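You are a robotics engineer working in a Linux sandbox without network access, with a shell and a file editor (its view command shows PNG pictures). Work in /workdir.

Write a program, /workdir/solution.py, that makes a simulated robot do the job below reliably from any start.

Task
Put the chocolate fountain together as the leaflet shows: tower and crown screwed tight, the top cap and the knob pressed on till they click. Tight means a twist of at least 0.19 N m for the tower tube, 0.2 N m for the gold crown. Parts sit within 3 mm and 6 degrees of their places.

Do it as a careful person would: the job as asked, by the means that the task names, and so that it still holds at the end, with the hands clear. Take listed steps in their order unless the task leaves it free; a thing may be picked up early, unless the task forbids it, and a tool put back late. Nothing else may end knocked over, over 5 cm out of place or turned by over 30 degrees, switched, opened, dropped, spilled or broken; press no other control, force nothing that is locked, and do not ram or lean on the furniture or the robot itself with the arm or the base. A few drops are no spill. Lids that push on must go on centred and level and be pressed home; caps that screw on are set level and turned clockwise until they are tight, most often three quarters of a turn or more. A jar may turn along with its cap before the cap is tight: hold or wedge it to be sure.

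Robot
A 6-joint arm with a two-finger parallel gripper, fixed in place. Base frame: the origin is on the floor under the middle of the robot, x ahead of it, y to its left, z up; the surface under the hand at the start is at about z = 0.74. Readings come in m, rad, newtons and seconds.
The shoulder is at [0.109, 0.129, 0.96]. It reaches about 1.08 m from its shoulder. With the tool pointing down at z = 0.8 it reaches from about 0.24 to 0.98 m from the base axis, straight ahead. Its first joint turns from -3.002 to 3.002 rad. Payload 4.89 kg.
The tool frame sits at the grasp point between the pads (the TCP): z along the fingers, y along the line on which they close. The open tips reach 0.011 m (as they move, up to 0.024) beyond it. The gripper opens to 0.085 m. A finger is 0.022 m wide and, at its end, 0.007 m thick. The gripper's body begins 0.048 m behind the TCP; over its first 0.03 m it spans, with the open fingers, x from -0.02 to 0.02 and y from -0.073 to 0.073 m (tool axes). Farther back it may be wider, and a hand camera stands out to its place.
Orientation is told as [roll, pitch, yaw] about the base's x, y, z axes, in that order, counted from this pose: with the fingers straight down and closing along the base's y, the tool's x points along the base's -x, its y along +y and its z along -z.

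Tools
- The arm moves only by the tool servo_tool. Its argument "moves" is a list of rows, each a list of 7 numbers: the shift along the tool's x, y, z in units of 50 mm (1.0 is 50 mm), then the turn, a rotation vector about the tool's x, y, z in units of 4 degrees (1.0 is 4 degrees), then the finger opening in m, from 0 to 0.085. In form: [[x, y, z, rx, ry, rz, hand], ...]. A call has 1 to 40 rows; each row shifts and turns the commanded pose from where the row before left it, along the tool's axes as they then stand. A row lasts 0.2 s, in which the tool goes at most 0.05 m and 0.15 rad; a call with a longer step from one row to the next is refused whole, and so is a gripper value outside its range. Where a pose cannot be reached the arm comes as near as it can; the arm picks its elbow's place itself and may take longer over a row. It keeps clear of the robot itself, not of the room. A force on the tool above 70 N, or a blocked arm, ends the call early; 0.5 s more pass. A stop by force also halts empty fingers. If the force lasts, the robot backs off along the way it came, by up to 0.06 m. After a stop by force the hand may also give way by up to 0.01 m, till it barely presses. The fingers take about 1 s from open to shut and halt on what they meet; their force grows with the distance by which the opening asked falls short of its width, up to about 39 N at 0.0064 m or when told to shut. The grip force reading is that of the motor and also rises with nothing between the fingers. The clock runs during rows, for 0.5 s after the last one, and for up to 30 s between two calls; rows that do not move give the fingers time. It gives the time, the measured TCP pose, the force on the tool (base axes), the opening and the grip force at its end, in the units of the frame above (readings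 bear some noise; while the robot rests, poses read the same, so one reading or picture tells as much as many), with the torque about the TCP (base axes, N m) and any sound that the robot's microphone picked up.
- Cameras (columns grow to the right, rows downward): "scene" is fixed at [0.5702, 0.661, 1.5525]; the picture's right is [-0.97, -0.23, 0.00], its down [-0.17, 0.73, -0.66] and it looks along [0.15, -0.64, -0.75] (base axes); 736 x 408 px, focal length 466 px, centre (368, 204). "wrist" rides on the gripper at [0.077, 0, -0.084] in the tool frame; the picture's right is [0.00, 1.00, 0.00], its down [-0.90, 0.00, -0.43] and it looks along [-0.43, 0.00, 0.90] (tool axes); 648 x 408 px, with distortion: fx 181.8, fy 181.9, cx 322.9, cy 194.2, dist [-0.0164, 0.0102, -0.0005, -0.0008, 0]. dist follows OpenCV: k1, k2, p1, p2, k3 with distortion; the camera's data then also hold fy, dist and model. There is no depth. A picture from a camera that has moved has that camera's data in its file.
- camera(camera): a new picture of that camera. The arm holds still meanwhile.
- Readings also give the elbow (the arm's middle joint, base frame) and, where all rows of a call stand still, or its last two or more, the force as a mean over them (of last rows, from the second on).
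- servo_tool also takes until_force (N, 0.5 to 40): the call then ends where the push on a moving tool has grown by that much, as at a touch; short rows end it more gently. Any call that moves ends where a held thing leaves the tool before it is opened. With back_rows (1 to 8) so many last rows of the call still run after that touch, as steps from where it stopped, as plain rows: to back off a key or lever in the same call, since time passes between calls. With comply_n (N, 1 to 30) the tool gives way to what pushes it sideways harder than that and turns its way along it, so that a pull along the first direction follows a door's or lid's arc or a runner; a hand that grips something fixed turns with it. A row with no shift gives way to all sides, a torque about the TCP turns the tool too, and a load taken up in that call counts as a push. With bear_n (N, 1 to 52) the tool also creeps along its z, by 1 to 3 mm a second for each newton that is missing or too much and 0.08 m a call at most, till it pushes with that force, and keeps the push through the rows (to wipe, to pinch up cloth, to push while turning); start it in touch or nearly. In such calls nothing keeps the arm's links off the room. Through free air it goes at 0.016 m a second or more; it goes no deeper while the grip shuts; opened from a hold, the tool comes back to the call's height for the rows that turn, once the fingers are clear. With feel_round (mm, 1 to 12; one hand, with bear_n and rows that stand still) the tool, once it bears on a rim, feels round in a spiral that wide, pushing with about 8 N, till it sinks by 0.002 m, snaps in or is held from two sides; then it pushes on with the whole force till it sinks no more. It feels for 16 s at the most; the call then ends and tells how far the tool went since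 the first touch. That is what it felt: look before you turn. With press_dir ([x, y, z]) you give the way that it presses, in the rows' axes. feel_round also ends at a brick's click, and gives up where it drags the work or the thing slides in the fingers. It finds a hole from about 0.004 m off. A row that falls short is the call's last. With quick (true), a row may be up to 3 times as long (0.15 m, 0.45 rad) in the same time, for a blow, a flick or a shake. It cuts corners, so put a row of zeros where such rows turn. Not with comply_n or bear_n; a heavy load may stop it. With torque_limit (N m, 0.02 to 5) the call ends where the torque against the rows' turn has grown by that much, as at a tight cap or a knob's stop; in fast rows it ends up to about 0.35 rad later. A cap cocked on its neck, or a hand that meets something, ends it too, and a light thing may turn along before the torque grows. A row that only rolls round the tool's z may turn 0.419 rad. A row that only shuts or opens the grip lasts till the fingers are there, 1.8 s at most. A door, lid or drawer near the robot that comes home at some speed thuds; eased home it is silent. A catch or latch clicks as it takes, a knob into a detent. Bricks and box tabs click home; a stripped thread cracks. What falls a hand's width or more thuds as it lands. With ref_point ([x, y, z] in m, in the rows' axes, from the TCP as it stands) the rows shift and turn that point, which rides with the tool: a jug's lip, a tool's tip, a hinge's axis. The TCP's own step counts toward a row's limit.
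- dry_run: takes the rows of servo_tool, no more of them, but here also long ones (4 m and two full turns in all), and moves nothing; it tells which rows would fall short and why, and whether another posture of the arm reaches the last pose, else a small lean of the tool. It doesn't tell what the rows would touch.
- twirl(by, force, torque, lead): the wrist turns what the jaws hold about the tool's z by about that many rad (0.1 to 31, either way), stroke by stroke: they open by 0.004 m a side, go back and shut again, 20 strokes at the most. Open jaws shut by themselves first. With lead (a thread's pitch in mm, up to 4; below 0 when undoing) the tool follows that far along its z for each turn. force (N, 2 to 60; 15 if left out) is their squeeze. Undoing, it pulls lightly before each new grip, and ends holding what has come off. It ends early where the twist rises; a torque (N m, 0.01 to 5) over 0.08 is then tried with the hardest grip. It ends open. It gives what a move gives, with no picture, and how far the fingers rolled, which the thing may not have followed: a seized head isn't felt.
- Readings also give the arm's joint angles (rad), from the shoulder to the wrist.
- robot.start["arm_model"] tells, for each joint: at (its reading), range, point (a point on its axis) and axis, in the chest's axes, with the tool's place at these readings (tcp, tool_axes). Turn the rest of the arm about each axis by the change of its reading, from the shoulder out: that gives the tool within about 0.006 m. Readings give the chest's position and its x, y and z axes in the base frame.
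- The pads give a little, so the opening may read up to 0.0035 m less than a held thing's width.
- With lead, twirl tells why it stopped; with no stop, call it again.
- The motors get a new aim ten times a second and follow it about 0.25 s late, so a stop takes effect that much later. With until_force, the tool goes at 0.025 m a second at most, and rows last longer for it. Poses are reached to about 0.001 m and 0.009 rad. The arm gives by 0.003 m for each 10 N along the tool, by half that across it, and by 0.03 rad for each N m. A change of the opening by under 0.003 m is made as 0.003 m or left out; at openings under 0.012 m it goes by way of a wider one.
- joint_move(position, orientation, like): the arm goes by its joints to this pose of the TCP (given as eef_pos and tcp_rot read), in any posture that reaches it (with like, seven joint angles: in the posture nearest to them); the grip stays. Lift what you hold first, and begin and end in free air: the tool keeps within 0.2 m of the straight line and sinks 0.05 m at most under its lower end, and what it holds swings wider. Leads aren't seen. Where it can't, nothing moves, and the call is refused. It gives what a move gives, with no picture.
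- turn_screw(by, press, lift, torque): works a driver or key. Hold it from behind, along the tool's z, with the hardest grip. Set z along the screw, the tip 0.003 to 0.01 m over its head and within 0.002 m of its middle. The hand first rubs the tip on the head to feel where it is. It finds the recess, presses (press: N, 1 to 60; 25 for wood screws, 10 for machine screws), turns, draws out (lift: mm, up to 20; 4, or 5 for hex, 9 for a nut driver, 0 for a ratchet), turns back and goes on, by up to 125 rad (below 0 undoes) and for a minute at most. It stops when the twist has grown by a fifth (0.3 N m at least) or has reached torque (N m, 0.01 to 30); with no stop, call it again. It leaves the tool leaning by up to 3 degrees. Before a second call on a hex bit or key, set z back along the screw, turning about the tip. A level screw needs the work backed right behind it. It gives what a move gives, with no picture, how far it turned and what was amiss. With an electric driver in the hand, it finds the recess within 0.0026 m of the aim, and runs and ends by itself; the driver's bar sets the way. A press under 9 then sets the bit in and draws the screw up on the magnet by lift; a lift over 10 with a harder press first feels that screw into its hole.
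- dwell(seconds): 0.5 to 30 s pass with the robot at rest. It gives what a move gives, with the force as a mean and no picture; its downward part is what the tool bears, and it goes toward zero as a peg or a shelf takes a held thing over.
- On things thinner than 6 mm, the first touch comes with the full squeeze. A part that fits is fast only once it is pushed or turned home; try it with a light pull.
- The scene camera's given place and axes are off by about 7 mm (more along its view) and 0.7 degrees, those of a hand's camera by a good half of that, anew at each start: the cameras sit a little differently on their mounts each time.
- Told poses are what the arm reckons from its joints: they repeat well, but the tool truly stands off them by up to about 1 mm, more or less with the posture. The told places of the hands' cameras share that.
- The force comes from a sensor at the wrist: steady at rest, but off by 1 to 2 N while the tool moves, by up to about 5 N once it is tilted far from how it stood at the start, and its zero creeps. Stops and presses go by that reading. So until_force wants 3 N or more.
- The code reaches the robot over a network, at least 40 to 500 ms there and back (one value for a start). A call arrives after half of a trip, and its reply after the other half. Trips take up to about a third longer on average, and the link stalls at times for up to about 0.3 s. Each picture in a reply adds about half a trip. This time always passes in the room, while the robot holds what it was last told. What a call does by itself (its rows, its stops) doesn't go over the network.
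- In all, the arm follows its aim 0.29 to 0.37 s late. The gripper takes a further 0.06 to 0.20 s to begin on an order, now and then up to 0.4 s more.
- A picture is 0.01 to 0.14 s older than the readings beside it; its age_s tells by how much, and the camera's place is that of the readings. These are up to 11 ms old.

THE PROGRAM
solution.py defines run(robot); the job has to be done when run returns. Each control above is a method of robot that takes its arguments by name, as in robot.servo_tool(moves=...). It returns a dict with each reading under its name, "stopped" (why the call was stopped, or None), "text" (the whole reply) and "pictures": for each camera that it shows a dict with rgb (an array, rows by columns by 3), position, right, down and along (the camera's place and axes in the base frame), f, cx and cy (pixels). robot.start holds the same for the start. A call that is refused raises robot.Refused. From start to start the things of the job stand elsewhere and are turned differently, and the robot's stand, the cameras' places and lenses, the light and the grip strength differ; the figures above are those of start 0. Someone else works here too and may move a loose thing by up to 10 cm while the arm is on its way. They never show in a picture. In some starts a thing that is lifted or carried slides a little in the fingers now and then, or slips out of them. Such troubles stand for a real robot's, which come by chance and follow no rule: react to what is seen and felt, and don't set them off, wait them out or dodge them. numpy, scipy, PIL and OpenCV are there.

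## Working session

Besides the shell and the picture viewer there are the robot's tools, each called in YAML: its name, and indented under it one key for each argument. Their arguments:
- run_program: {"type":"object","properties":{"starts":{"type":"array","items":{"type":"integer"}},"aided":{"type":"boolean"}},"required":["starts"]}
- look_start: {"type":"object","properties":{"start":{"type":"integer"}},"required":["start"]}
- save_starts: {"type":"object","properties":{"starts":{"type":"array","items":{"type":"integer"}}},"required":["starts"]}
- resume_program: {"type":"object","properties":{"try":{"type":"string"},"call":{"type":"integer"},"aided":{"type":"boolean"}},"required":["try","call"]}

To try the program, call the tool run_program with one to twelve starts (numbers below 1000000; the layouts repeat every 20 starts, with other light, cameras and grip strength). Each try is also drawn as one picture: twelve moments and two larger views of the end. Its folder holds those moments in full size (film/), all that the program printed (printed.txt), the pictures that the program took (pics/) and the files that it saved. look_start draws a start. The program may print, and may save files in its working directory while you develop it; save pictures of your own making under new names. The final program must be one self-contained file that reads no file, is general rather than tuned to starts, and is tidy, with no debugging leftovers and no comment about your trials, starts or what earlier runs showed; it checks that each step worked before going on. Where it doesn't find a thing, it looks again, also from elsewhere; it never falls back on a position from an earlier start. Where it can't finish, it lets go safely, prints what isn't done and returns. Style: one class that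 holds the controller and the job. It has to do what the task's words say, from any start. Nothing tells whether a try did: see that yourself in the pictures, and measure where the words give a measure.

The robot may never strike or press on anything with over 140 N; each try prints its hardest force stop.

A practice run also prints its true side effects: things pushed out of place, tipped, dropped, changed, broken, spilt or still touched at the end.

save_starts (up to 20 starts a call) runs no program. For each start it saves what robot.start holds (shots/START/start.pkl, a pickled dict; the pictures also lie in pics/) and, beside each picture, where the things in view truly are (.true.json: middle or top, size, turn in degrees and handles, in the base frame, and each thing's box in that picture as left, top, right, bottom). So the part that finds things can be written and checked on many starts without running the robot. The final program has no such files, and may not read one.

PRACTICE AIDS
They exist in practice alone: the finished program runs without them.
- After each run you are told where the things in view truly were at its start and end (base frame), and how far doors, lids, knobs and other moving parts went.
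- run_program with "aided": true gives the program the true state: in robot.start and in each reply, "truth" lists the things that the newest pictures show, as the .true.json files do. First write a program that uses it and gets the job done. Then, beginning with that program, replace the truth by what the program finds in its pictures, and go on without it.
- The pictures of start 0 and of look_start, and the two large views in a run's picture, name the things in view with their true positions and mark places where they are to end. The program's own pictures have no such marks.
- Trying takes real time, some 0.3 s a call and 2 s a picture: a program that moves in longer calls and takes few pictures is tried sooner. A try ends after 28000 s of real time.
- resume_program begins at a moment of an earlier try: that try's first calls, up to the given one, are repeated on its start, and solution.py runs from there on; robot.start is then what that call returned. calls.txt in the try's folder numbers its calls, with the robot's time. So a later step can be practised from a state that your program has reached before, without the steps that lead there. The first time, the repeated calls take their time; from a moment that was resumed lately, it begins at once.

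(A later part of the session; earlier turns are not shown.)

View /tmp/v/sc0.png

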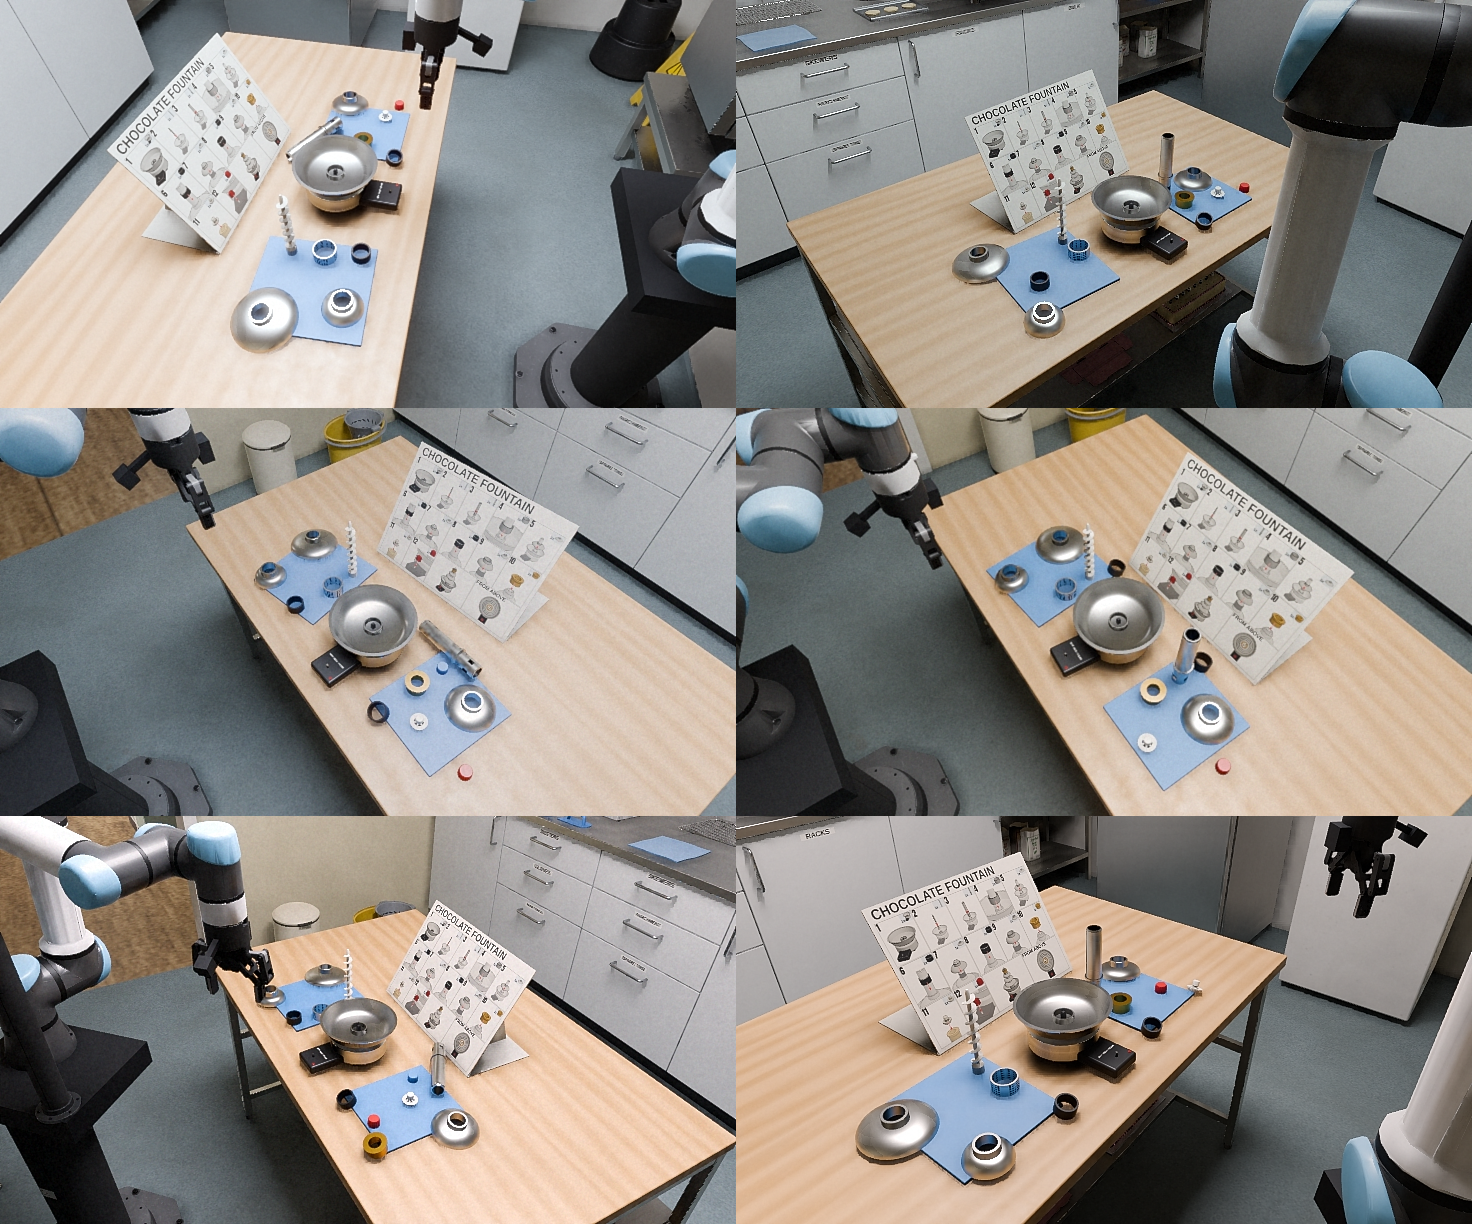

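View /tmp/v/sc6.png

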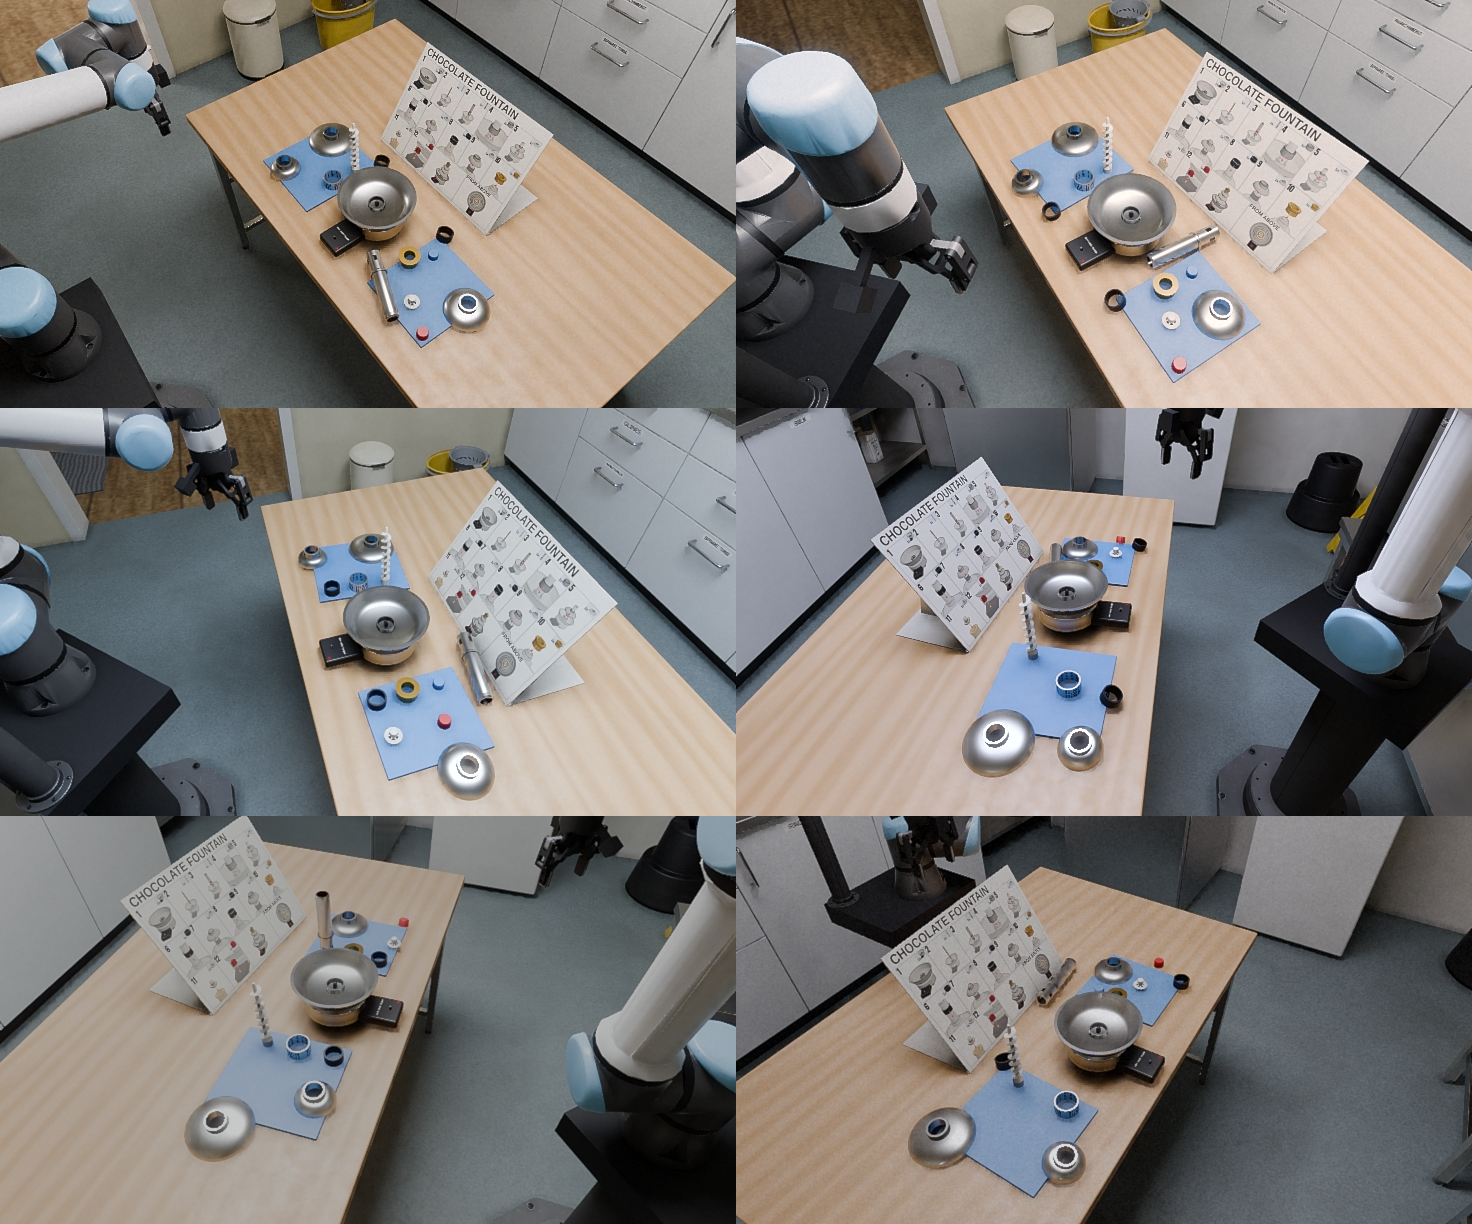

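View /tmp/v/sc12.png

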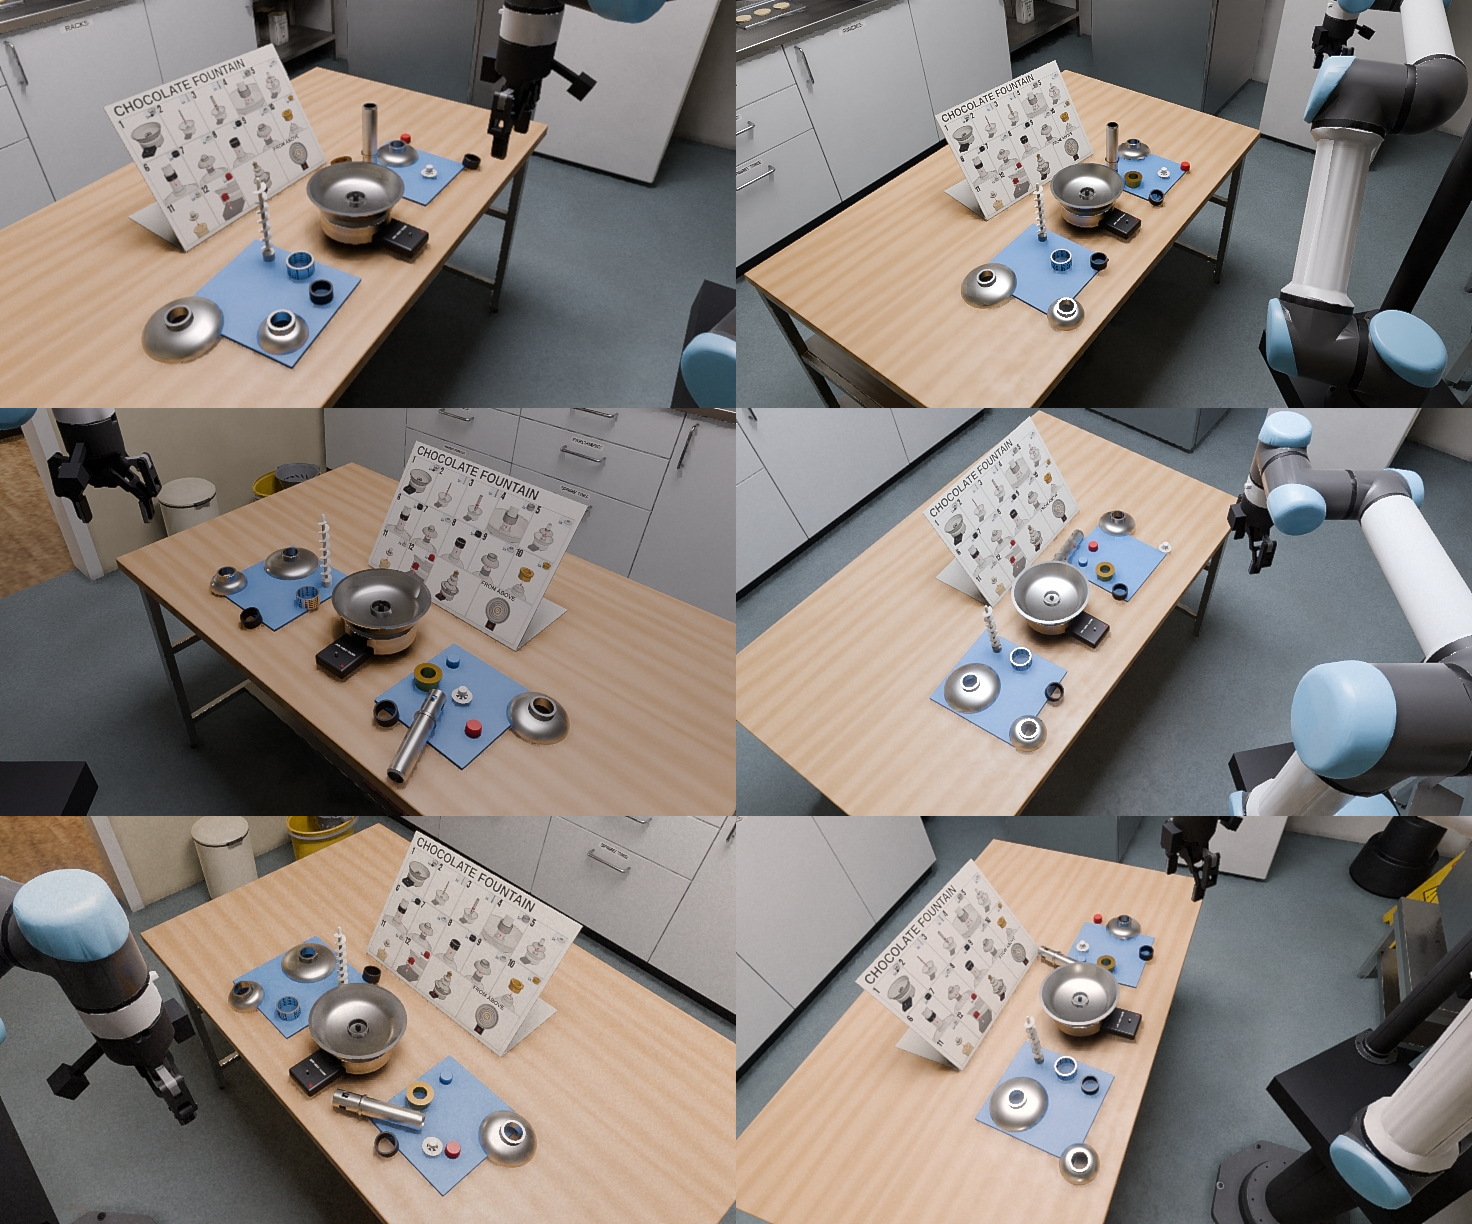

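```bash
cd /workdir; grep -o '{"name": "fountain leaflet[^}]*}' shots/*/pics/*.true.json | head; cat > solution.py <<'E'
import numpy as np, os, pickle
from scipy.spatial.transform import Rotation as Rot
R0=np.diag([-1.,1,-1])
CAM=np.array([0.077,0,-0.084]); CR=np.array([[0,1,0],[-0.9025,0,-0.4307],[-0.4307,0,0.9025]]).T
class C:
    def __init__(s,robot):
        s.r=robot; s.up(robot.start); s.p=s.mp.copy(); s.R=s.mR.copy(); s.g=0.085
    def up(s,o):
        s.o=o; s.mp=np.array(o['eef_pos']); s.mR=Rot.from_euler('xyz',o['tcp_rot']).as_matrix()@R0
    def go(s,p,R,g=None,**k):
        if g is not None: s.g=g
        p=np.array(p,float); rv=Rot.from_matrix(s.R.T@R).as_rotvec()
        n=int(max(1,np.ceil(np.linalg.norm(p-s.p)/0.04),np.ceil(np.linalg.norm(rv)/0.14)))
        rows=[];Rc=s.R
        for i in range(n):
            rows.append(list(Rc.T@(p-s.p)/n/0.05)+list(rv/n/np.radians(4))+[s.g]); Rc=Rc@Rot.from_rotvec(rv/n).as_matrix()
        rows.append([0]*6+[s.g])
        o=s.r.servo_tool(moves=[[float(x) for x in r] for r in rows],**k); s.up(o); s.p=p; s.R=R
        print('go',np.round(p,4),o['eef_pos'],o['stopped'],list(o['pictures']))
        return o
def run(robot):
    print(os.getcwd(),os.listdir('.'))
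    print(dir(robot))
    print(robot.start.keys()); 
    c=C(robot)
    T={t['name']:t for t in robot.start['truth']} if isinstance(robot.start['truth'],list) else robot.start['truth']
    print(robot.start['truth'])
    b=T['fountain base']; a=np.radians(b['yaw']+90); Rz=Rot.from_euler('z',a).as_matrix(); B=np.array(b['centre']);B[2]=0
    W=lambda v:B+Rz@np.array(v)
    o=c.go(W([-0.05,0,1.05]),Rz@R0); print(o['text'])
    for z,x,pit in ((1.0,0.24,-15),(0.93,0.205,-15)):
      for y in (0.13,0.0,-0.13):
        R=Rz@Rot.from_euler('y',pit,degrees=True).as_matrix()@R0
        c.go(W([x,y,z]),R)
        o=robot.camera(camera='wrist')
    print(o['text'])
    c.go(W([0.1,0,1.05]),Rz@R0)
    o=robot.camera(camera='wrist')
    o=robot.camera(camera='scene')
E

```

```text
shots/11/pics/000_scene.true.json:{"name": "fountain leaflet", "centre": [0.531, -0.253, 0.873], "size": [0.42, 0.193, 0.265], "yaw": 94.0, "tilt": 0, "foot_top_z": [0.74, 1.005], "box": [145, 49, 327, 258]}
shots/11/pics/000_wrist.true.json:{"name": "fountain leaflet", "centre": [0.531, -0.253, 0.873], "size": [0.42, 0.193, 0.265], "yaw": 94.0, "tilt": 0, "foot_top_z": [0.74, 1.005], "box": [89, 152, 493, 276]}
```

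run_program:
  starts: [0]
  aided: true

```text
start 0: the program ran to its end; ended at 16 s after 16 calls; force stops 0; side effects: none; picture: runs/003_start0/film.png
truly, at the start (base frame, m): fountain base middle [0.774, -0.048, 0.789], turned -90.0 degrees; auger middle [0.85, 0.145, 0.837], turned -86.0 degrees; pierced guard ring middle [0.778, 0.14, 0.761], turned -86.0 degrees; large fountain tier middle [0.851, 0.307, 0.764], turned -27.0 degrees; black spacer middle [0.704, 0.126, 0.759], turned -111.0 degrees; middle fountain tier middle [0.853, -0.378, 0.764], turned 61.0 degrees; black spacer middle [0.689, -0.178, 0.757], turned 92.0 degrees; small fountain tier middle [0.711, 0.251, 0.765], turned -86.0 degrees; tower tube middle [0.902, -0.195, 0.765], turned 56.0 degrees; gold crown middle [0.778, -0.214, 0.761], turned -90.0 degrees; white top cap middle [0.743, -0.334, 0.761], turned -4.0 degrees; red knob middle [0.716, -0.403, 0.749], turned -166.0 degrees; blue peg board middle [0.79, -0.276, 0.752], turned -90.0 degrees; blue tier board middle [0.785, 0.216, 0.751], turned -86.0 degrees
truly, at the end (base frame, m): fountain base middle [0.774, -0.048, 0.789], turned -90.0 degrees; auger middle [0.85, 0.145, 0.837], turned -86.0 degrees; pierced guard ring middle [0.778, 0.14, 0.761], turned -86.0 degrees; large fountain tier middle [0.851, 0.307, 0.764], turned -27.0 degrees; black spacer middle [0.704, 0.126, 0.759], turned -111.0 degrees; middle fountain tier middle [0.853, -0.378, 0.764], turned 61.0 degrees; black spacer middle [0.689, -0.178, 0.757], turned 92.0 degrees; small fountain tier middle [0.711, 0.251, 0.765], turned -86.0 degrees; tower tube middle [0.902, -0.195, 0.765], turned 56.0 degrees; gold crown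 middle [0.778, -0.214, 0.761], turned -90.0 degrees; white top cap middle [0.743, -0.334, 0.761], turned -4.0 degrees; red knob middle [0.716, -0.403, 0.749], turned -166.0 degrees; fountain leaflet middle [1.086, -0.033, 0.873], turned -92.0 degrees; blue tier board middle [0.785, 0.216, 0.751], turned -86.0 degrees; blue peg board middle [0.79, -0.276, 0.752], turned -90.0 degrees
 'large fountain tier', 'centre': [0.851, 0.307, 0.764], 'size': [0.128, 0.128, 0.034], 'yaw': -27.0, 'tilt': 6, 'foot_top_z': [0.74, 0.788]}, {'name': 'black spacer', 'centre': [0.704, 0.126, 0.759], 'size': [0.041, 0.041, 0.022], 'yaw': -111.0, 'tilt': 0, 'foot_top_z': [0.748, 0.77]}, {'name': 'middle fountain tier', 'centre': [0.853, -0.378, 0.764], 'size': [0.104, 0.104, 0.034], 'yaw': 61.0, 'tilt': 7, 'foot_top_z': [0.737, 0.79]}, {'name': 'black spacer', 'centre': [0.689, -0.178, 0.757], 'size': [0.041, 0.041, 0.022], 'yaw': 92.0, 'tilt': 18, 'foot_top_z': [0.738, 0.776]}, {'name': 'small fountain tier', 'centre': [0.711, 0.251, 0.765], 'size': [0.081, 0.081, 0.034], 'yaw': -86.0, 'tilt': 0, 'foot_top_z': [0.748, 0.782]}, {'name': 'tower tube', 'centre': [0.902, -0.195, 0.765], 'size': [0.04, 0.04, 0.172], 'yaw': 56.0, 'tilt': 96, 'foot_top_z': [0.736, 0.793]}, {'name': 'gold crown', 'centre': [0.778, -0.214, 0.761], 'size': [0.05, 0.05, 0.026], 'yaw': -90.0, 'tilt': 0, 'foot_top_z': [0.748, 0.774]}, {'name': 'white top cap', 'centre': [0.743, -0.334, 0.761], 'size': [0.036, 0.036, 0.026], 'yaw': -4.0, 'tilt': 0, 'foot_top_z': [0.748, 0.774]}, {'name': 'red knob', 'centre': [0.716, -0.403, 0.749], 'size': [0.027, 0.027, 0.019], 'yaw': -166.0, 'tilt': 0, 'foot_top_z': [0.74, 0.759]}, {'name': 'blue peg board', 'centre': [0.79, -0.276, 0.752], 'size': [0.2, 0.22, 0.024], 'yaw': -90.0, 'tilt':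 0, 'foot_top_z': [0.74, 0.764]}, {'name': 'blue tier board', 'centre': [0.785, 0.216, 0.751], 'size': [0.22, 0.24, 0.022], 'yaw': -86.0, 'tilt': 0, 'foot_top_z': [0.74, 0.762]}]
go [ 0.724 -0.048  1.05 ] [0.724, -0.0481, 1.0501] None []
time_s: 1.5
eef_pos: [0.724, -0.0481, 1.0501]
tcp_rot: [0.0, 0.0, 0.0]
contact_force: [-0.7, -0.2, -0.1]
torque: [0.01, -0.1, -0.01]
gripper_width: 0.0852
gripper_force: 0.1
joint angles: [-0.274, 0.398, 0.0, 1.325, 1.723, 1.571, -0.274]
elbow: [0.22, -0.0379, 1.3519]
joints allow a turn about the tool's z of: [3.316, -2.793]
chest position: [0.0, -0.0001, 0.9599]
chest axes: [[1.0, 0.0, 0.0], [0.0, 1.0, 0.0], [0.0, 0.0, 1.0]]
go [1.014 0.082 1.   ] [1.002, 0.0764, 1.0021] None []
go [ 1.014 -0.048  1.   ] [1.0022, -0.0539, 1.0014] None []
go [ 1.014 -0.178  1.   ] [1.0005, -0.1081, 1.0013] None []
go [0.979 0.082 0.93 ] [0.9655, 0.1524, 0.931] None []
go [ 0.979 -0.048  0.93 ] [0.9653, 0.022, 0.931] None []
go [ 0.979 -0.178  0.93 ] [0.9656, -0.1082, 0.9317] None []
taken
go [ 0.874 -0.048  1.05 ] [0.8603, 0.0224, 1.0509] None []
```

```bash
cd /workdir; ls -R runs/003_start0; head -c 1500 runs/003_start0/printed.txt; cat runs/003_start0/calls.txt | cut -c1-200
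```

```text
runs/003_start0:
calls.txt
film
film.png
pics
printed.txt
solution.py

runs/003_start0/film:
00_0s.png
01_0s.png
02_6s.png
03_6s.png
04_6s.png
05_11s.png
06_11s.png
07_16s.png
08_16s.png
09_16s.png
10_16s.png
11_16s.png

runs/003_start0/pics:
000_scene.json
000_scene.png
000_wrist.json
000_wrist.png
003_wrist.json
003_wrist.png
006_wrist.json
006_wrist.png
008_wrist.json
008_wrist.png
010_wrist.json
010_wrist.png
013_wrist.json
013_wrist.png
015_wrist.json
015_wrist.png
017_wrist.json
017_wrist.png
018_scene.json
018_scene.png
/workdir/runs/003_start0 ['.link', 'solution.py', 'printed.txt', 'pics']
['Refused', '__class__', '__delattr__', '__dict__', '__dir__', '__doc__', '__eq__', '__firstlineno__', '__format__', '__ge__', '__getattr__', '__getattribute__', '__getstate__', '__gt__', '__hash__', '__init__', '__init_subclass__', '__le__', '__lt__', '__module__', '__ne__', '__new__', '__reduce__', '__reduce_ex__', '__repr__', '__setattr__', '__sizeof__', '__static_attributes__', '__str__', '__subclasshook__', '__weakref__', '_answer', '_n', 'start']
dict_keys(['stopped', 'text', 'time_s', 'eef_pos', 'tcp_rot', 'contact_force', 'torque', 'gripper_width', 'gripper_force', 'joint angles', 'elbow', 'chest position', 'chest axes', 'truth', 'pictures', 'arm_model'])
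[{'name': 'fountain base', 'centre': [0.774, -0.048, 0.789], 'size': [0.185, 0.245, 0.098], 'yaw': -90.0, 'tilt': 0, 'foot_top_z': [0.74, 0.838]}, {'name': 'auger', 'centre': [0.85, 0.145, 0.837], 'size': [0.024, 0.024, 0.178], 'yaw': -86.0, 'tilt': 0, 'foot_top_z': [0.748, 0.926]}, {'name': 'pierced guard ring', 'centre': [0.778, 0.14, 0.761], 'size': [0.049, 0.049, 0.026], 'yaw': -86.0, 'tilt': 0, 'foot_top_z': [0.748, 0.774]}, {'name': 'large fountain tier', 'centre': [0.851, 0.307, 0.764], 'size': [0.128, 0.128, 0.034], 'yaw': -27.0, 'tilt': 6, 'foot_top_z': [0.74, 0.788]}, {'name': 'black spacer', 'centre': [0.704, 0.126, 0.759], 'size': [0.041, 0.041, 0.022], 'yaw': -111.0, 'tilt': 0, 'foot_top_z': [0.748, 0.77]}, {'name': 'middle fountain1 1.5 s servo_tool
2 4.2 s servo_tool
3 4.2 s camera
4 6.0 s servo_tool
5 6.0 s camera
6 7.1 s servo_tool
7 7.2 s camera
8 9.7 s servo_tool
9 9.7 s camera
10 11.5 s servo_tool
11 11.5 s camera
12 13.4 s servo_tool
13 13.4 s camera
14 15.6 s servo_tool
15 15.6 s camera
16 15.7 s camera
```

View /workdir/runs/003_start0/film.png

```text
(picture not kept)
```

```bash
cd /workdir; python3 -c "
import cv2,numpy as np
ims=[cv2.rotate(cv2.imread(f'runs/003_start0/pics/{k:03d}_wrist.png'),cv2.ROTATE_180) for k in (3,6,8,10,13,15)]
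cv2.imwrite('/tmp/v/a.png',np.vstack([np.hstack(ims[i:i+2]) for i in (0,2,4)]))
"
```

```text
(no output)
```

View /tmp/v/a.png

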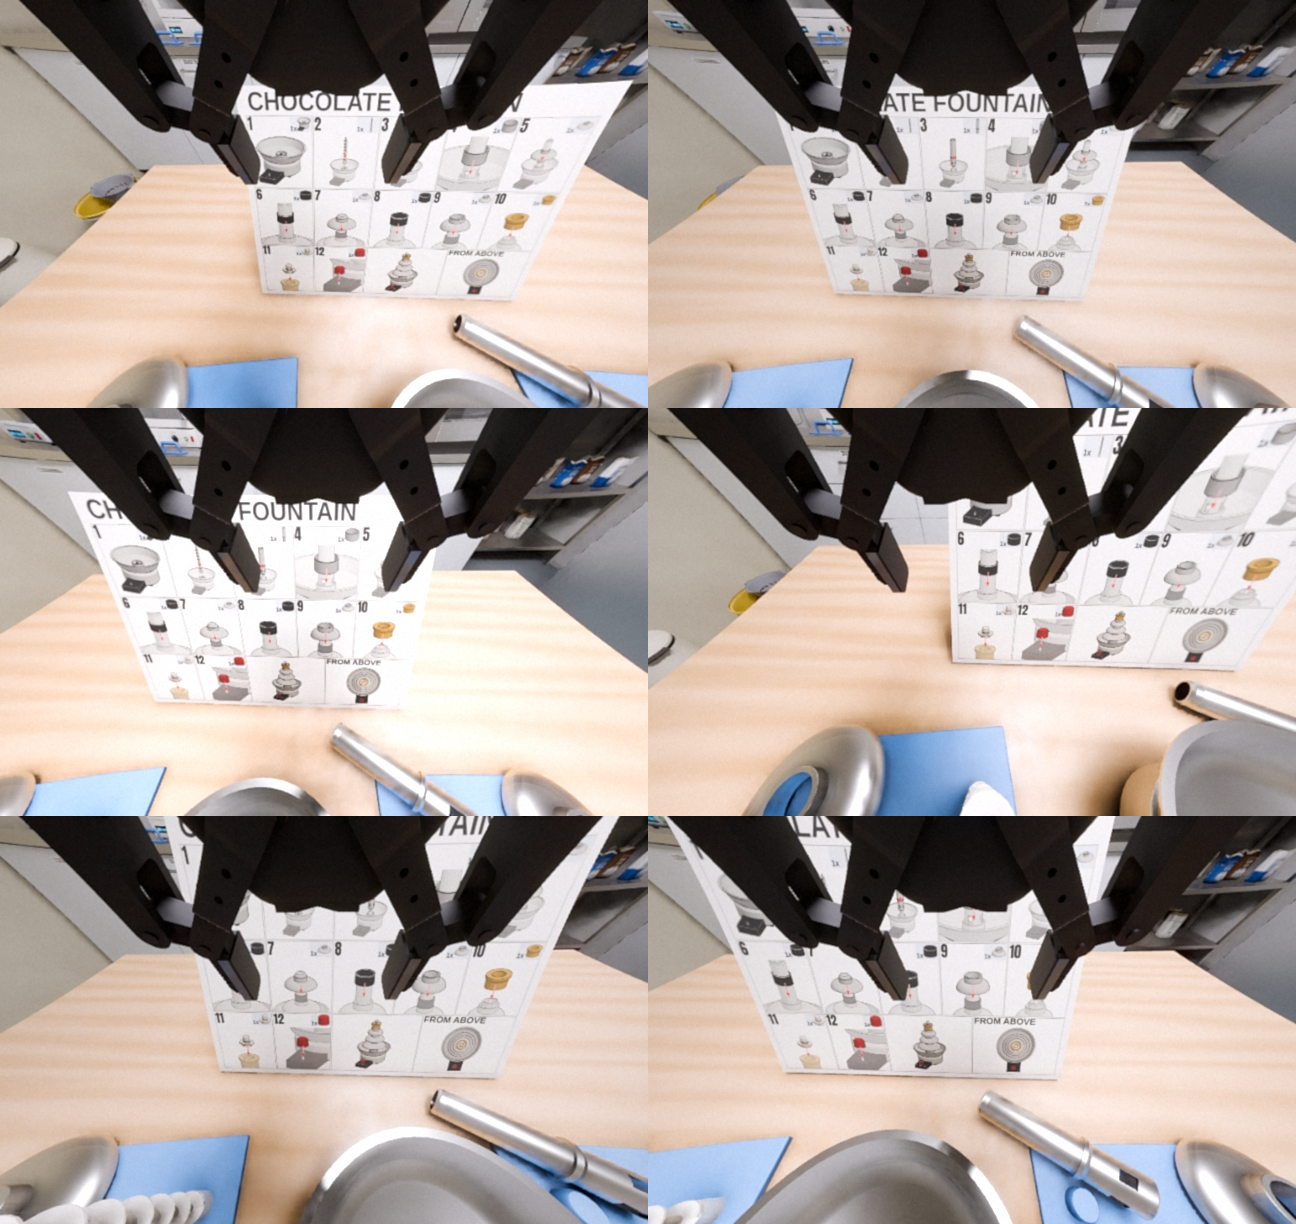

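```bash
cd /workdir; mkdir -p dev; cat > dev/lib.py <<'E'
import numpy as np, os, pickle, time
from scipy.spatial.transform import Rotation as Rot
R0=np.diag([-1.,1,-1])
def rot(ax,deg): return Rot.from_euler(ax,deg,degrees=True).as_matrix()
class C:
    def __init__(s,robot):
        s.r=robot; s.up(robot.start); s.g=float(min(0.085,robot.start['gripper_width'])); s.sync()
    def sync(s): s.p=s.mp.copy(); s.R=s.mR.copy()
    def up(s,o):
        s.o=o; s.mp=np.array(o['eef_pos']); s.mR=Rot.from_euler('xyz',o['tcp_rot']).as_matrix()@R0
        if 'truth' in o and o['truth']: s.truth=o['truth']
    def show(s,tag=''):
        o=s.o; extra=[l for l in o['text'].split('\n') if l.split(':')[0] not in ('time_s','eef_pos','tcp_rot','contact_force','torque','gripper_width','gripper_force','joint angles','elbow','chest position','chest axes',"joints allow a turn about the tool's z of")]
        print(tag,'t',o['time_s'],'p',o['eef_pos'],'r',o['tcp_rot'],'F',o['contact_force'],'T',o['torque'],'w',o['gripper_width'],o['gripper_force'],'|',o['stopped'],extra,flush=True)
    def raw(s,rows,tag='raw',**k):
        o=s.r.servo_tool(moves=[[float(x) for x in r] for r in rows],**k); s.up(o); s.show(tag); return o
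    def go(s,p=None,R=None,g=None,v=0.04,w=0.14,tail=1,**k):
        if g is not None: s.g=g
        if R is None: R=s.mR
        if p is None: p=s.mp
        p=np.array(p,float); rv=Rot.from_matrix(s.mR.T@R).as_rotvec()
        n=int(max(1,np.ceil(np.linalg.norm(p-s.mp)/v),np.ceil(np.linalg.norm(rv)/w)))
        if n>38:
            s.go(s.mp+(p-s.mp)/2,s.mR@Rot.from_rotvec(rv/2).as_matrix(),g,v,w,0,**k)
            if s.o['stopped']: return s.o
            return s.go(p,R,g,v,w,tail,**k)
        rows=[];Rc=s.mR
        for i in range(n):
            rows.append(list(Rc.T@(p-s.mp)/n/0.05)+list(rv/n/np.radians(4))+[s.g]); Rc=Rc@Rot.from_rotvec(rv/n).as_matrix()
        rows+=[[0]*6+[s.g]]*tail
        return s.raw(rows,'go %s'%np.round(p,4),**k)
    def grip(s,g):
        s.g=g; return s.raw([[0]*6+[g]]*2,'grip %.3f'%g)
    def shot(s,name,cam='wrist'):
        o=s.r.camera(camera=cam); pic=o['pictures'][cam]
        if 'truth' in o and o['truth']: s.truth=o['truth']
        import cv2
        cv2.imwrite(name+'.png',pic['rgb'][:,:,::-1])
        pickle.dump(dict(pic=pic,p=s.mp,R=s.mR,truth=o.get('truth'),w=s.o['gripper_width']),open(name+'.pkl','wb'))
        return pic
    def T(s,name):
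        return [t for t in s.truth if t['name']==name]
E
cat > solution.py <<'E'
import sys; sys.path.insert(0,'/workdir/dev')
from lib import *
def run(robot):
    c=C(robot)
    b=c.T('fountain base')[0]; Rz=rot('z',b['yaw']+90); B=np.array(b['centre']);B[2]=0
    W=lambda v:B+Rz@np.array(v)
    c.go(W([0.1,0,1.08]),Rz@R0); c.shot('top'); 
    L=c.T('fountain leaflet')[0]; print(L)
    Rz=rot('z',L['yaw']+90); B=np.array(L['centre']);B[2]=0
    c.go(W([-0.1,0,1.08]),Rz@rot('y',-40)@R0)
    k=0
    for z,x in ((0.99,-0.02),(0.91,-0.055),(0.84,-0.085)):
      for y in (0.13,0.0,-0.13)[::1 if k%2==0 else -1]:
        R=Rz@rot('y',-35 if z>0.85 else -20)@R0
        c.go(W([x,y,z]),R,until_force=10) if 0 else c.go(W([x,y,z]),R)
        c.shot('leaf%d'%k); k+=1
E
```

```text
(no output)
```

run_program:
  starts: [18]
  aided: true

```text
start 18: the program ran to its end; ended at 22 s after 21 calls; force stops 0; side effects: none; picture: runs/004_start18/film.png
truly, at the start (base frame, m): fountain base middle [0.401, -0.535, 0.789], turned -134.0 degrees; auger middle [0.595, -0.476, 0.837], turned -137.0 degrees; pierced guard ring middle [0.546, -0.423, 0.761], turned -137.0 degrees; large fountain tier middle [0.671, -0.388, 0.765], turned -137.0 degrees; black spacer middle [0.511, -0.323, 0.759], turned -121.0 degrees; middle fountain tier middle [0.247, -0.831, 0.764], turned 46.0 degrees; black spacer middle [0.245, -0.618, 0.759], turned -135.0 degrees; small fountain tier middle [0.6, -0.282, 0.765], turned 137.0 degrees; tower tube middle [0.426, -0.749, 0.76], turned -15.0 degrees; gold crown middle [0.293, -0.666, 0.761], turned -135.0 degrees; white top cap middle [0.166, -0.755, 0.761], turned 136.0 degrees; red knob middle [0.127, -0.703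, 0.757], turned 154.0 degrees; blue peg board middle [0.258, -0.718, 0.752], turned -135.0 degrees
truly, at the end (base frame, m): fountain base middle [0.401, -0.535, 0.789], turned -134.0 degrees; auger middle [0.595, -0.476, 0.837], turned -137.0 degrees; pierced guard ring middle [0.546, -0.423, 0.761], turned -137.0 degrees; large fountain tier middle [0.671, -0.388, 0.765], turned -137.0 degrees; black spacer middle [0.511, -0.323, 0.759], turned -121.0 degrees; middle fountain tier middle [0.247, -0.831, 0.764], turned 46.0 degrees; black spacer middle [0.245, -0.618, 0.759], turned -135.0 degrees; small fountain tier middle [0.6, -0.282, 0.765], turned 137.0 degrees; tower tube middle [0.426, -0.749, 0.76], turned -15.0 degrees; gold crown middle [0.293, -0.666, 0.761], turned -135.0 degrees; fountain leaflet middle [0.633, -0.754, 0.873], turned -134.0 degrees; blue peg board middle [0.258, -0.718, 0.752], turned -135.0 degrees; blue tier board middle [0.609, -0.381, 0.751], turned -137.0 degrees
go [ 0.4729 -0.6045  1.08  ] t 2.9 p [0.4735, -0.6039, 1.0796] r [-0.003, 0.004, -0.768] F [-0.4, -0.1, -0.1] T [0.0, -0.06, -0.01] w 0.0853 0.0 | None []
{'name': 'fountain leaflet', 'centre': [0.633, -0.754, 0.873], 'size': [0.42, 0.193, 0.265], 'yaw': -134.0, 'tilt': 0, 'foot_top_z': [0.74, 1.005]}
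go [ 0.5611 -0.6845  1.08  ] t 5.2 p [0.5603, -0.6854, 1.0811] r [0.002, -0.702, -0.772] F [-0.2, -0.4, 1.2] T [0.11, 0.05, -0.03] w 0.0853 0.1 | None []
go [ 0.7089 -0.6466  0.99  ] t 7.2 p [0.7092, -0.6455, 0.9896] r [-0.002, -0.614, -0.768] F [-0.6, -0.3, 0.9] T [0.08, -0.02, 0.01] w 0.0853 0.0 | None []
go [ 0.6186 -0.7401  0.99  ] t 9.1 p [0.6191, -0.7401, 0.9899] r [0.007, -0.609, -0.773] F [0.1, 0.1, 0.5] T [0.03, 0.05, -0.03] w 0.0853 0.1 | None []
go [ 0.5283 -0.8336  0.99  ] t 10.9 p [0.5283, -0.835, 0.9906] r [-0.003, -0.613, -0.758] F [-0.2, -0.5, 0.5] T [0.11, 0.03, 0.0] w 0.0853 0.0 | None []
go [ 0.5031 -0.8093  0.91  ] t 12.6 p [0.5037, -0.8079, 0.9101] r [-0.004, -0.611, -0.766] F [-0.5, -1.0, 1.1] T [0.18, 0.01, 0.06] w 0.0853 0.0 | None []
go [ 0.5934 -0.7158  0.91  ] t 14.4 p [0.5933, -0.7166, 0.9101] r [0.004, -0.609, -0.771] F [0.0, -0.2, 0.9] T [0.07, 0.04, -0.04] w 0.0853 0.0 | None []
go [ 0.6837 -0.6223  0.91  ] t 16.2 p [0.6837, -0.6228, 0.9102] r [0.004, -0.609, -0.771] F [-0.4, -1.4, 0.8] T [0.23, -0.01, 0.05] w 0.0853 0.0 | None []
go [ 0.6622 -0.6014  0.84  ] t 17.7 p [0.662, -0.6015, 0.8396] r [-0.002, -0.349, -0.77] F [-0.2, -0.7, 0.4] T [0.12, 0.0, 0.02] w 0.0853 0.1 | None []
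go [ 0.5719 -0.695   0.84  ] t 19.6 p [0.5716, -0.6954, 0.8404] r [0.0, -0.349, -0.77] F [-0.1, -0.2, 0.0] T [0.05, 0.01, -0.03] w 0.0853 0.0 | None []
go [ 0.4816 -0.7885  0.84  ] t 21.4 p [0.4824, -0.7894, 0.8404] r [0.0, -0.348, -0.761] F [0.2, -0.4, 0.7] T [0.07, 0.06, -0.04] w 0.0853 0.0 | None []
```

```bash
cd /workdir; d=$(ls -d runs/* | tail -1); python3 -c "
import cv2,numpy as np
ims=[cv2.rotate(cv2.imread(f'$d/leaf{k}.png'),cv2.ROTATE_180) for k in range(9)]
cv2.imwrite('/tmp/v/a.png',np.vstack([np.hstack(ims[i:i+3]) for i in (0,3,6)]))
"
```

```text
(no output)
```

View /tmp/v/a.png

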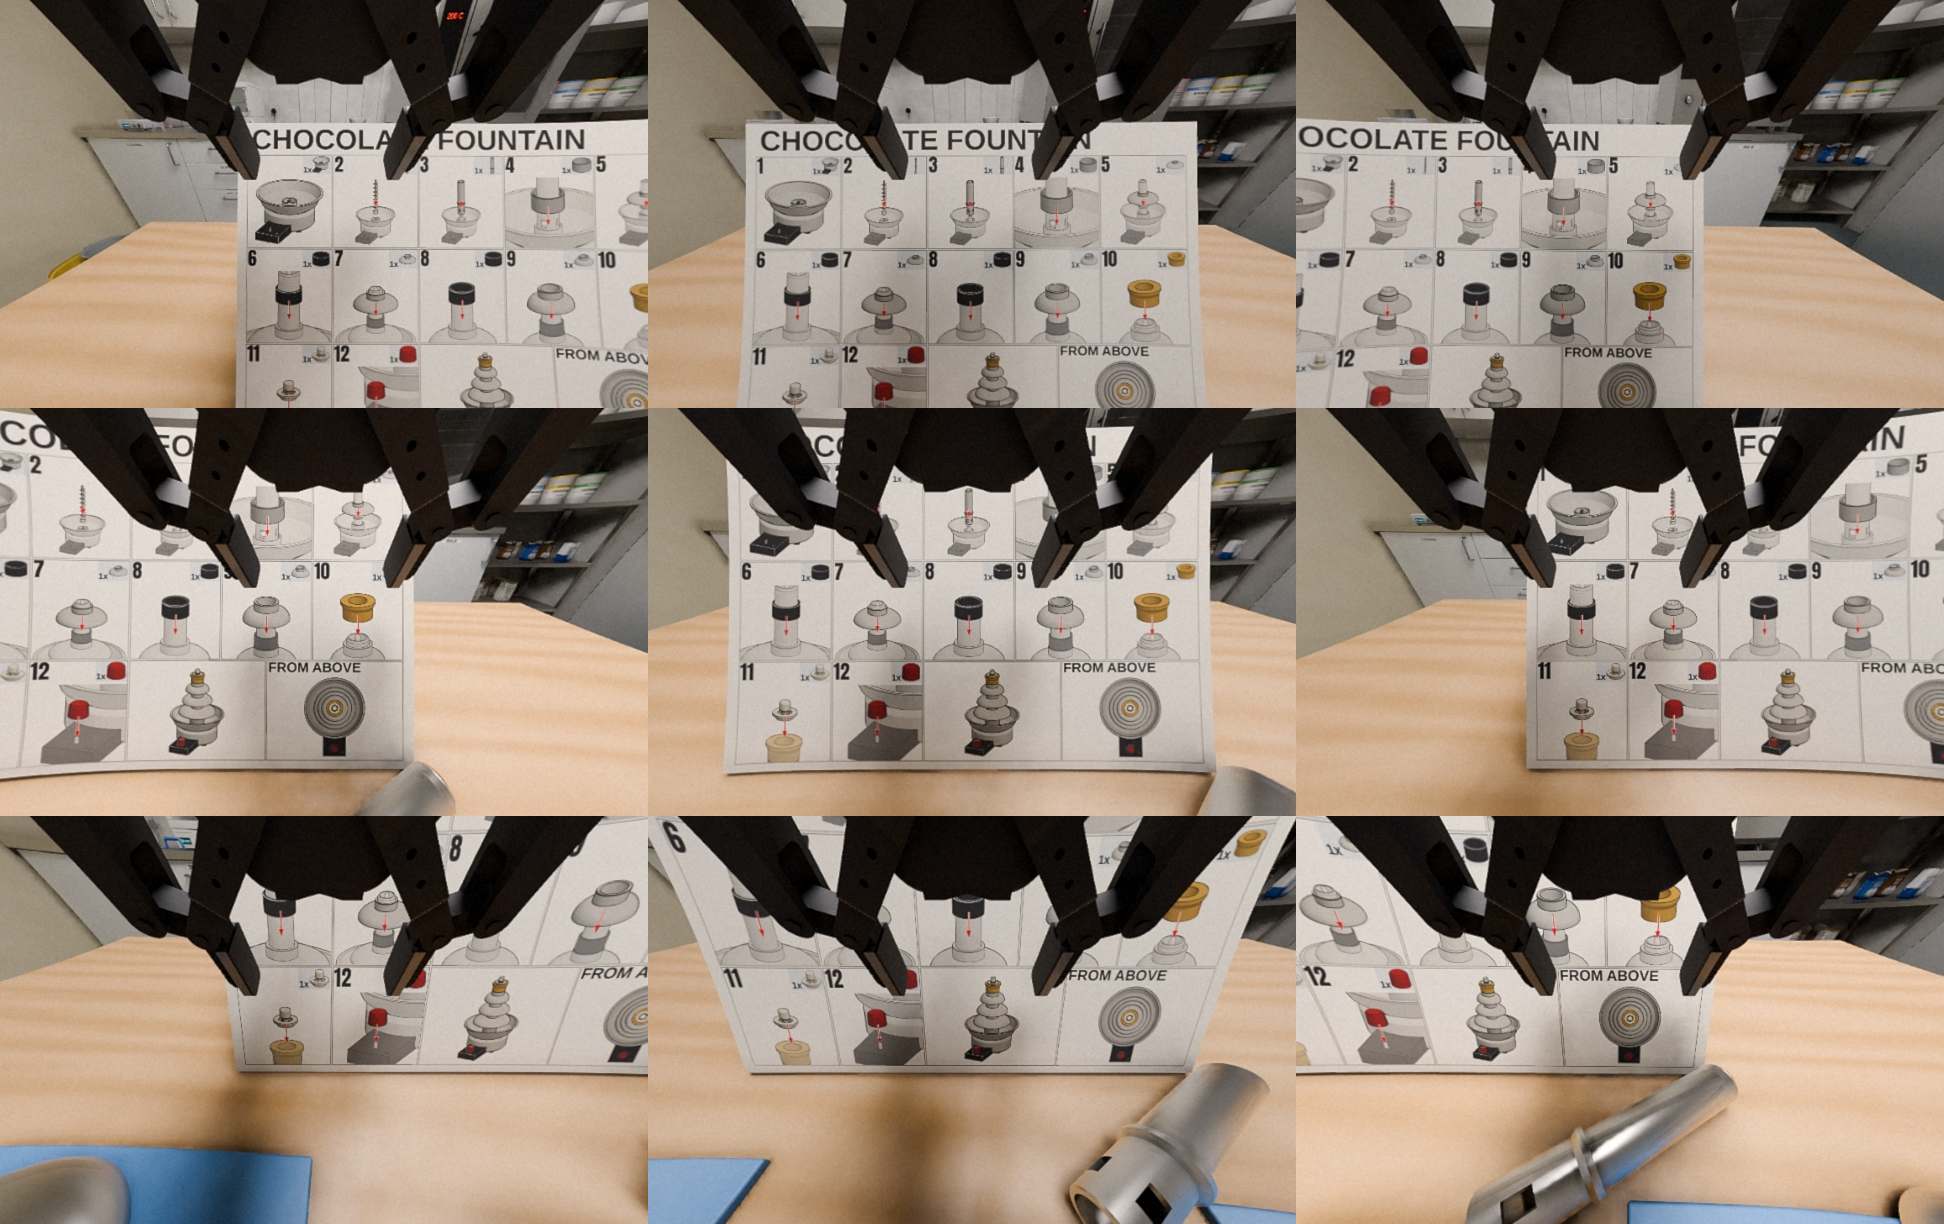

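```bash
cd /workdir; d=$(ls -d runs/* | tail -1); python3 -c "
import cv2,numpy as np
a=cv2.rotate(cv2.imread(f'$d/leaf1.png'),cv2.ROTATE_180)[150:260,90:560]
b=cv2.rotate(cv2.imread(f'$d/leaf4.png'),cv2.ROTATE_180)[145:370,90:560]
cv2.imwrite('/tmp/v/a.png',cv2.resize(np.vstack([a,b]),None,fx=3.2,fy=3.2,interpolation=cv2.INTER_CUBIC))
"
cat > solution.py <<'E'
import sys; sys.path.insert(0,'/workdir/dev')
from lib import *
def run(robot):
    c=C(robot)
    b=c.T('fountain base')[0]; Rz=rot('z',b['yaw']+90); B=np.array(b['centre']);B[2]=0
    W=lambda v:B+Rz@np.array(v)
    T=list(c.truth)
    c.go(W([0.0,0,1.05]),Rz@R0)
    c.go(W([0.04,0,0.86]),Rz@R0); c.shot('base0'); 
    c.go(W([0.03,0,0.82]),Rz@R0); c.shot('base1'); 
    c.go(W([0.0,0,0.92]),Rz@R0); c.shot('base2'); 
    c.go(W([-0.085,0,0.90]),Rz@R0); c.go(W([-0.1,0,0.82]),Rz@R0); c.shot('base3'); 
    c.go(W([-0.1,0,1.0]),Rz@R0)
    for i,t in enumerate(T):
        if t['name'] in('fountain base','blue peg board','blue tier board','fountain leaflet'): continue
        p=np.array(t['centre']); p[2]=1.0
        c.go(p,Rz@R0); p[2]=t['foot_top_z'][1]+0.02
        c.go(p,Rz@R0,until_force=10) if 0 else c.go(p,Rz@R0)
        c.shot('p%d'%i); print(i,t)
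        p[2]=1.0; c.go(p,Rz@R0)
E
```

```text
(no output)
```

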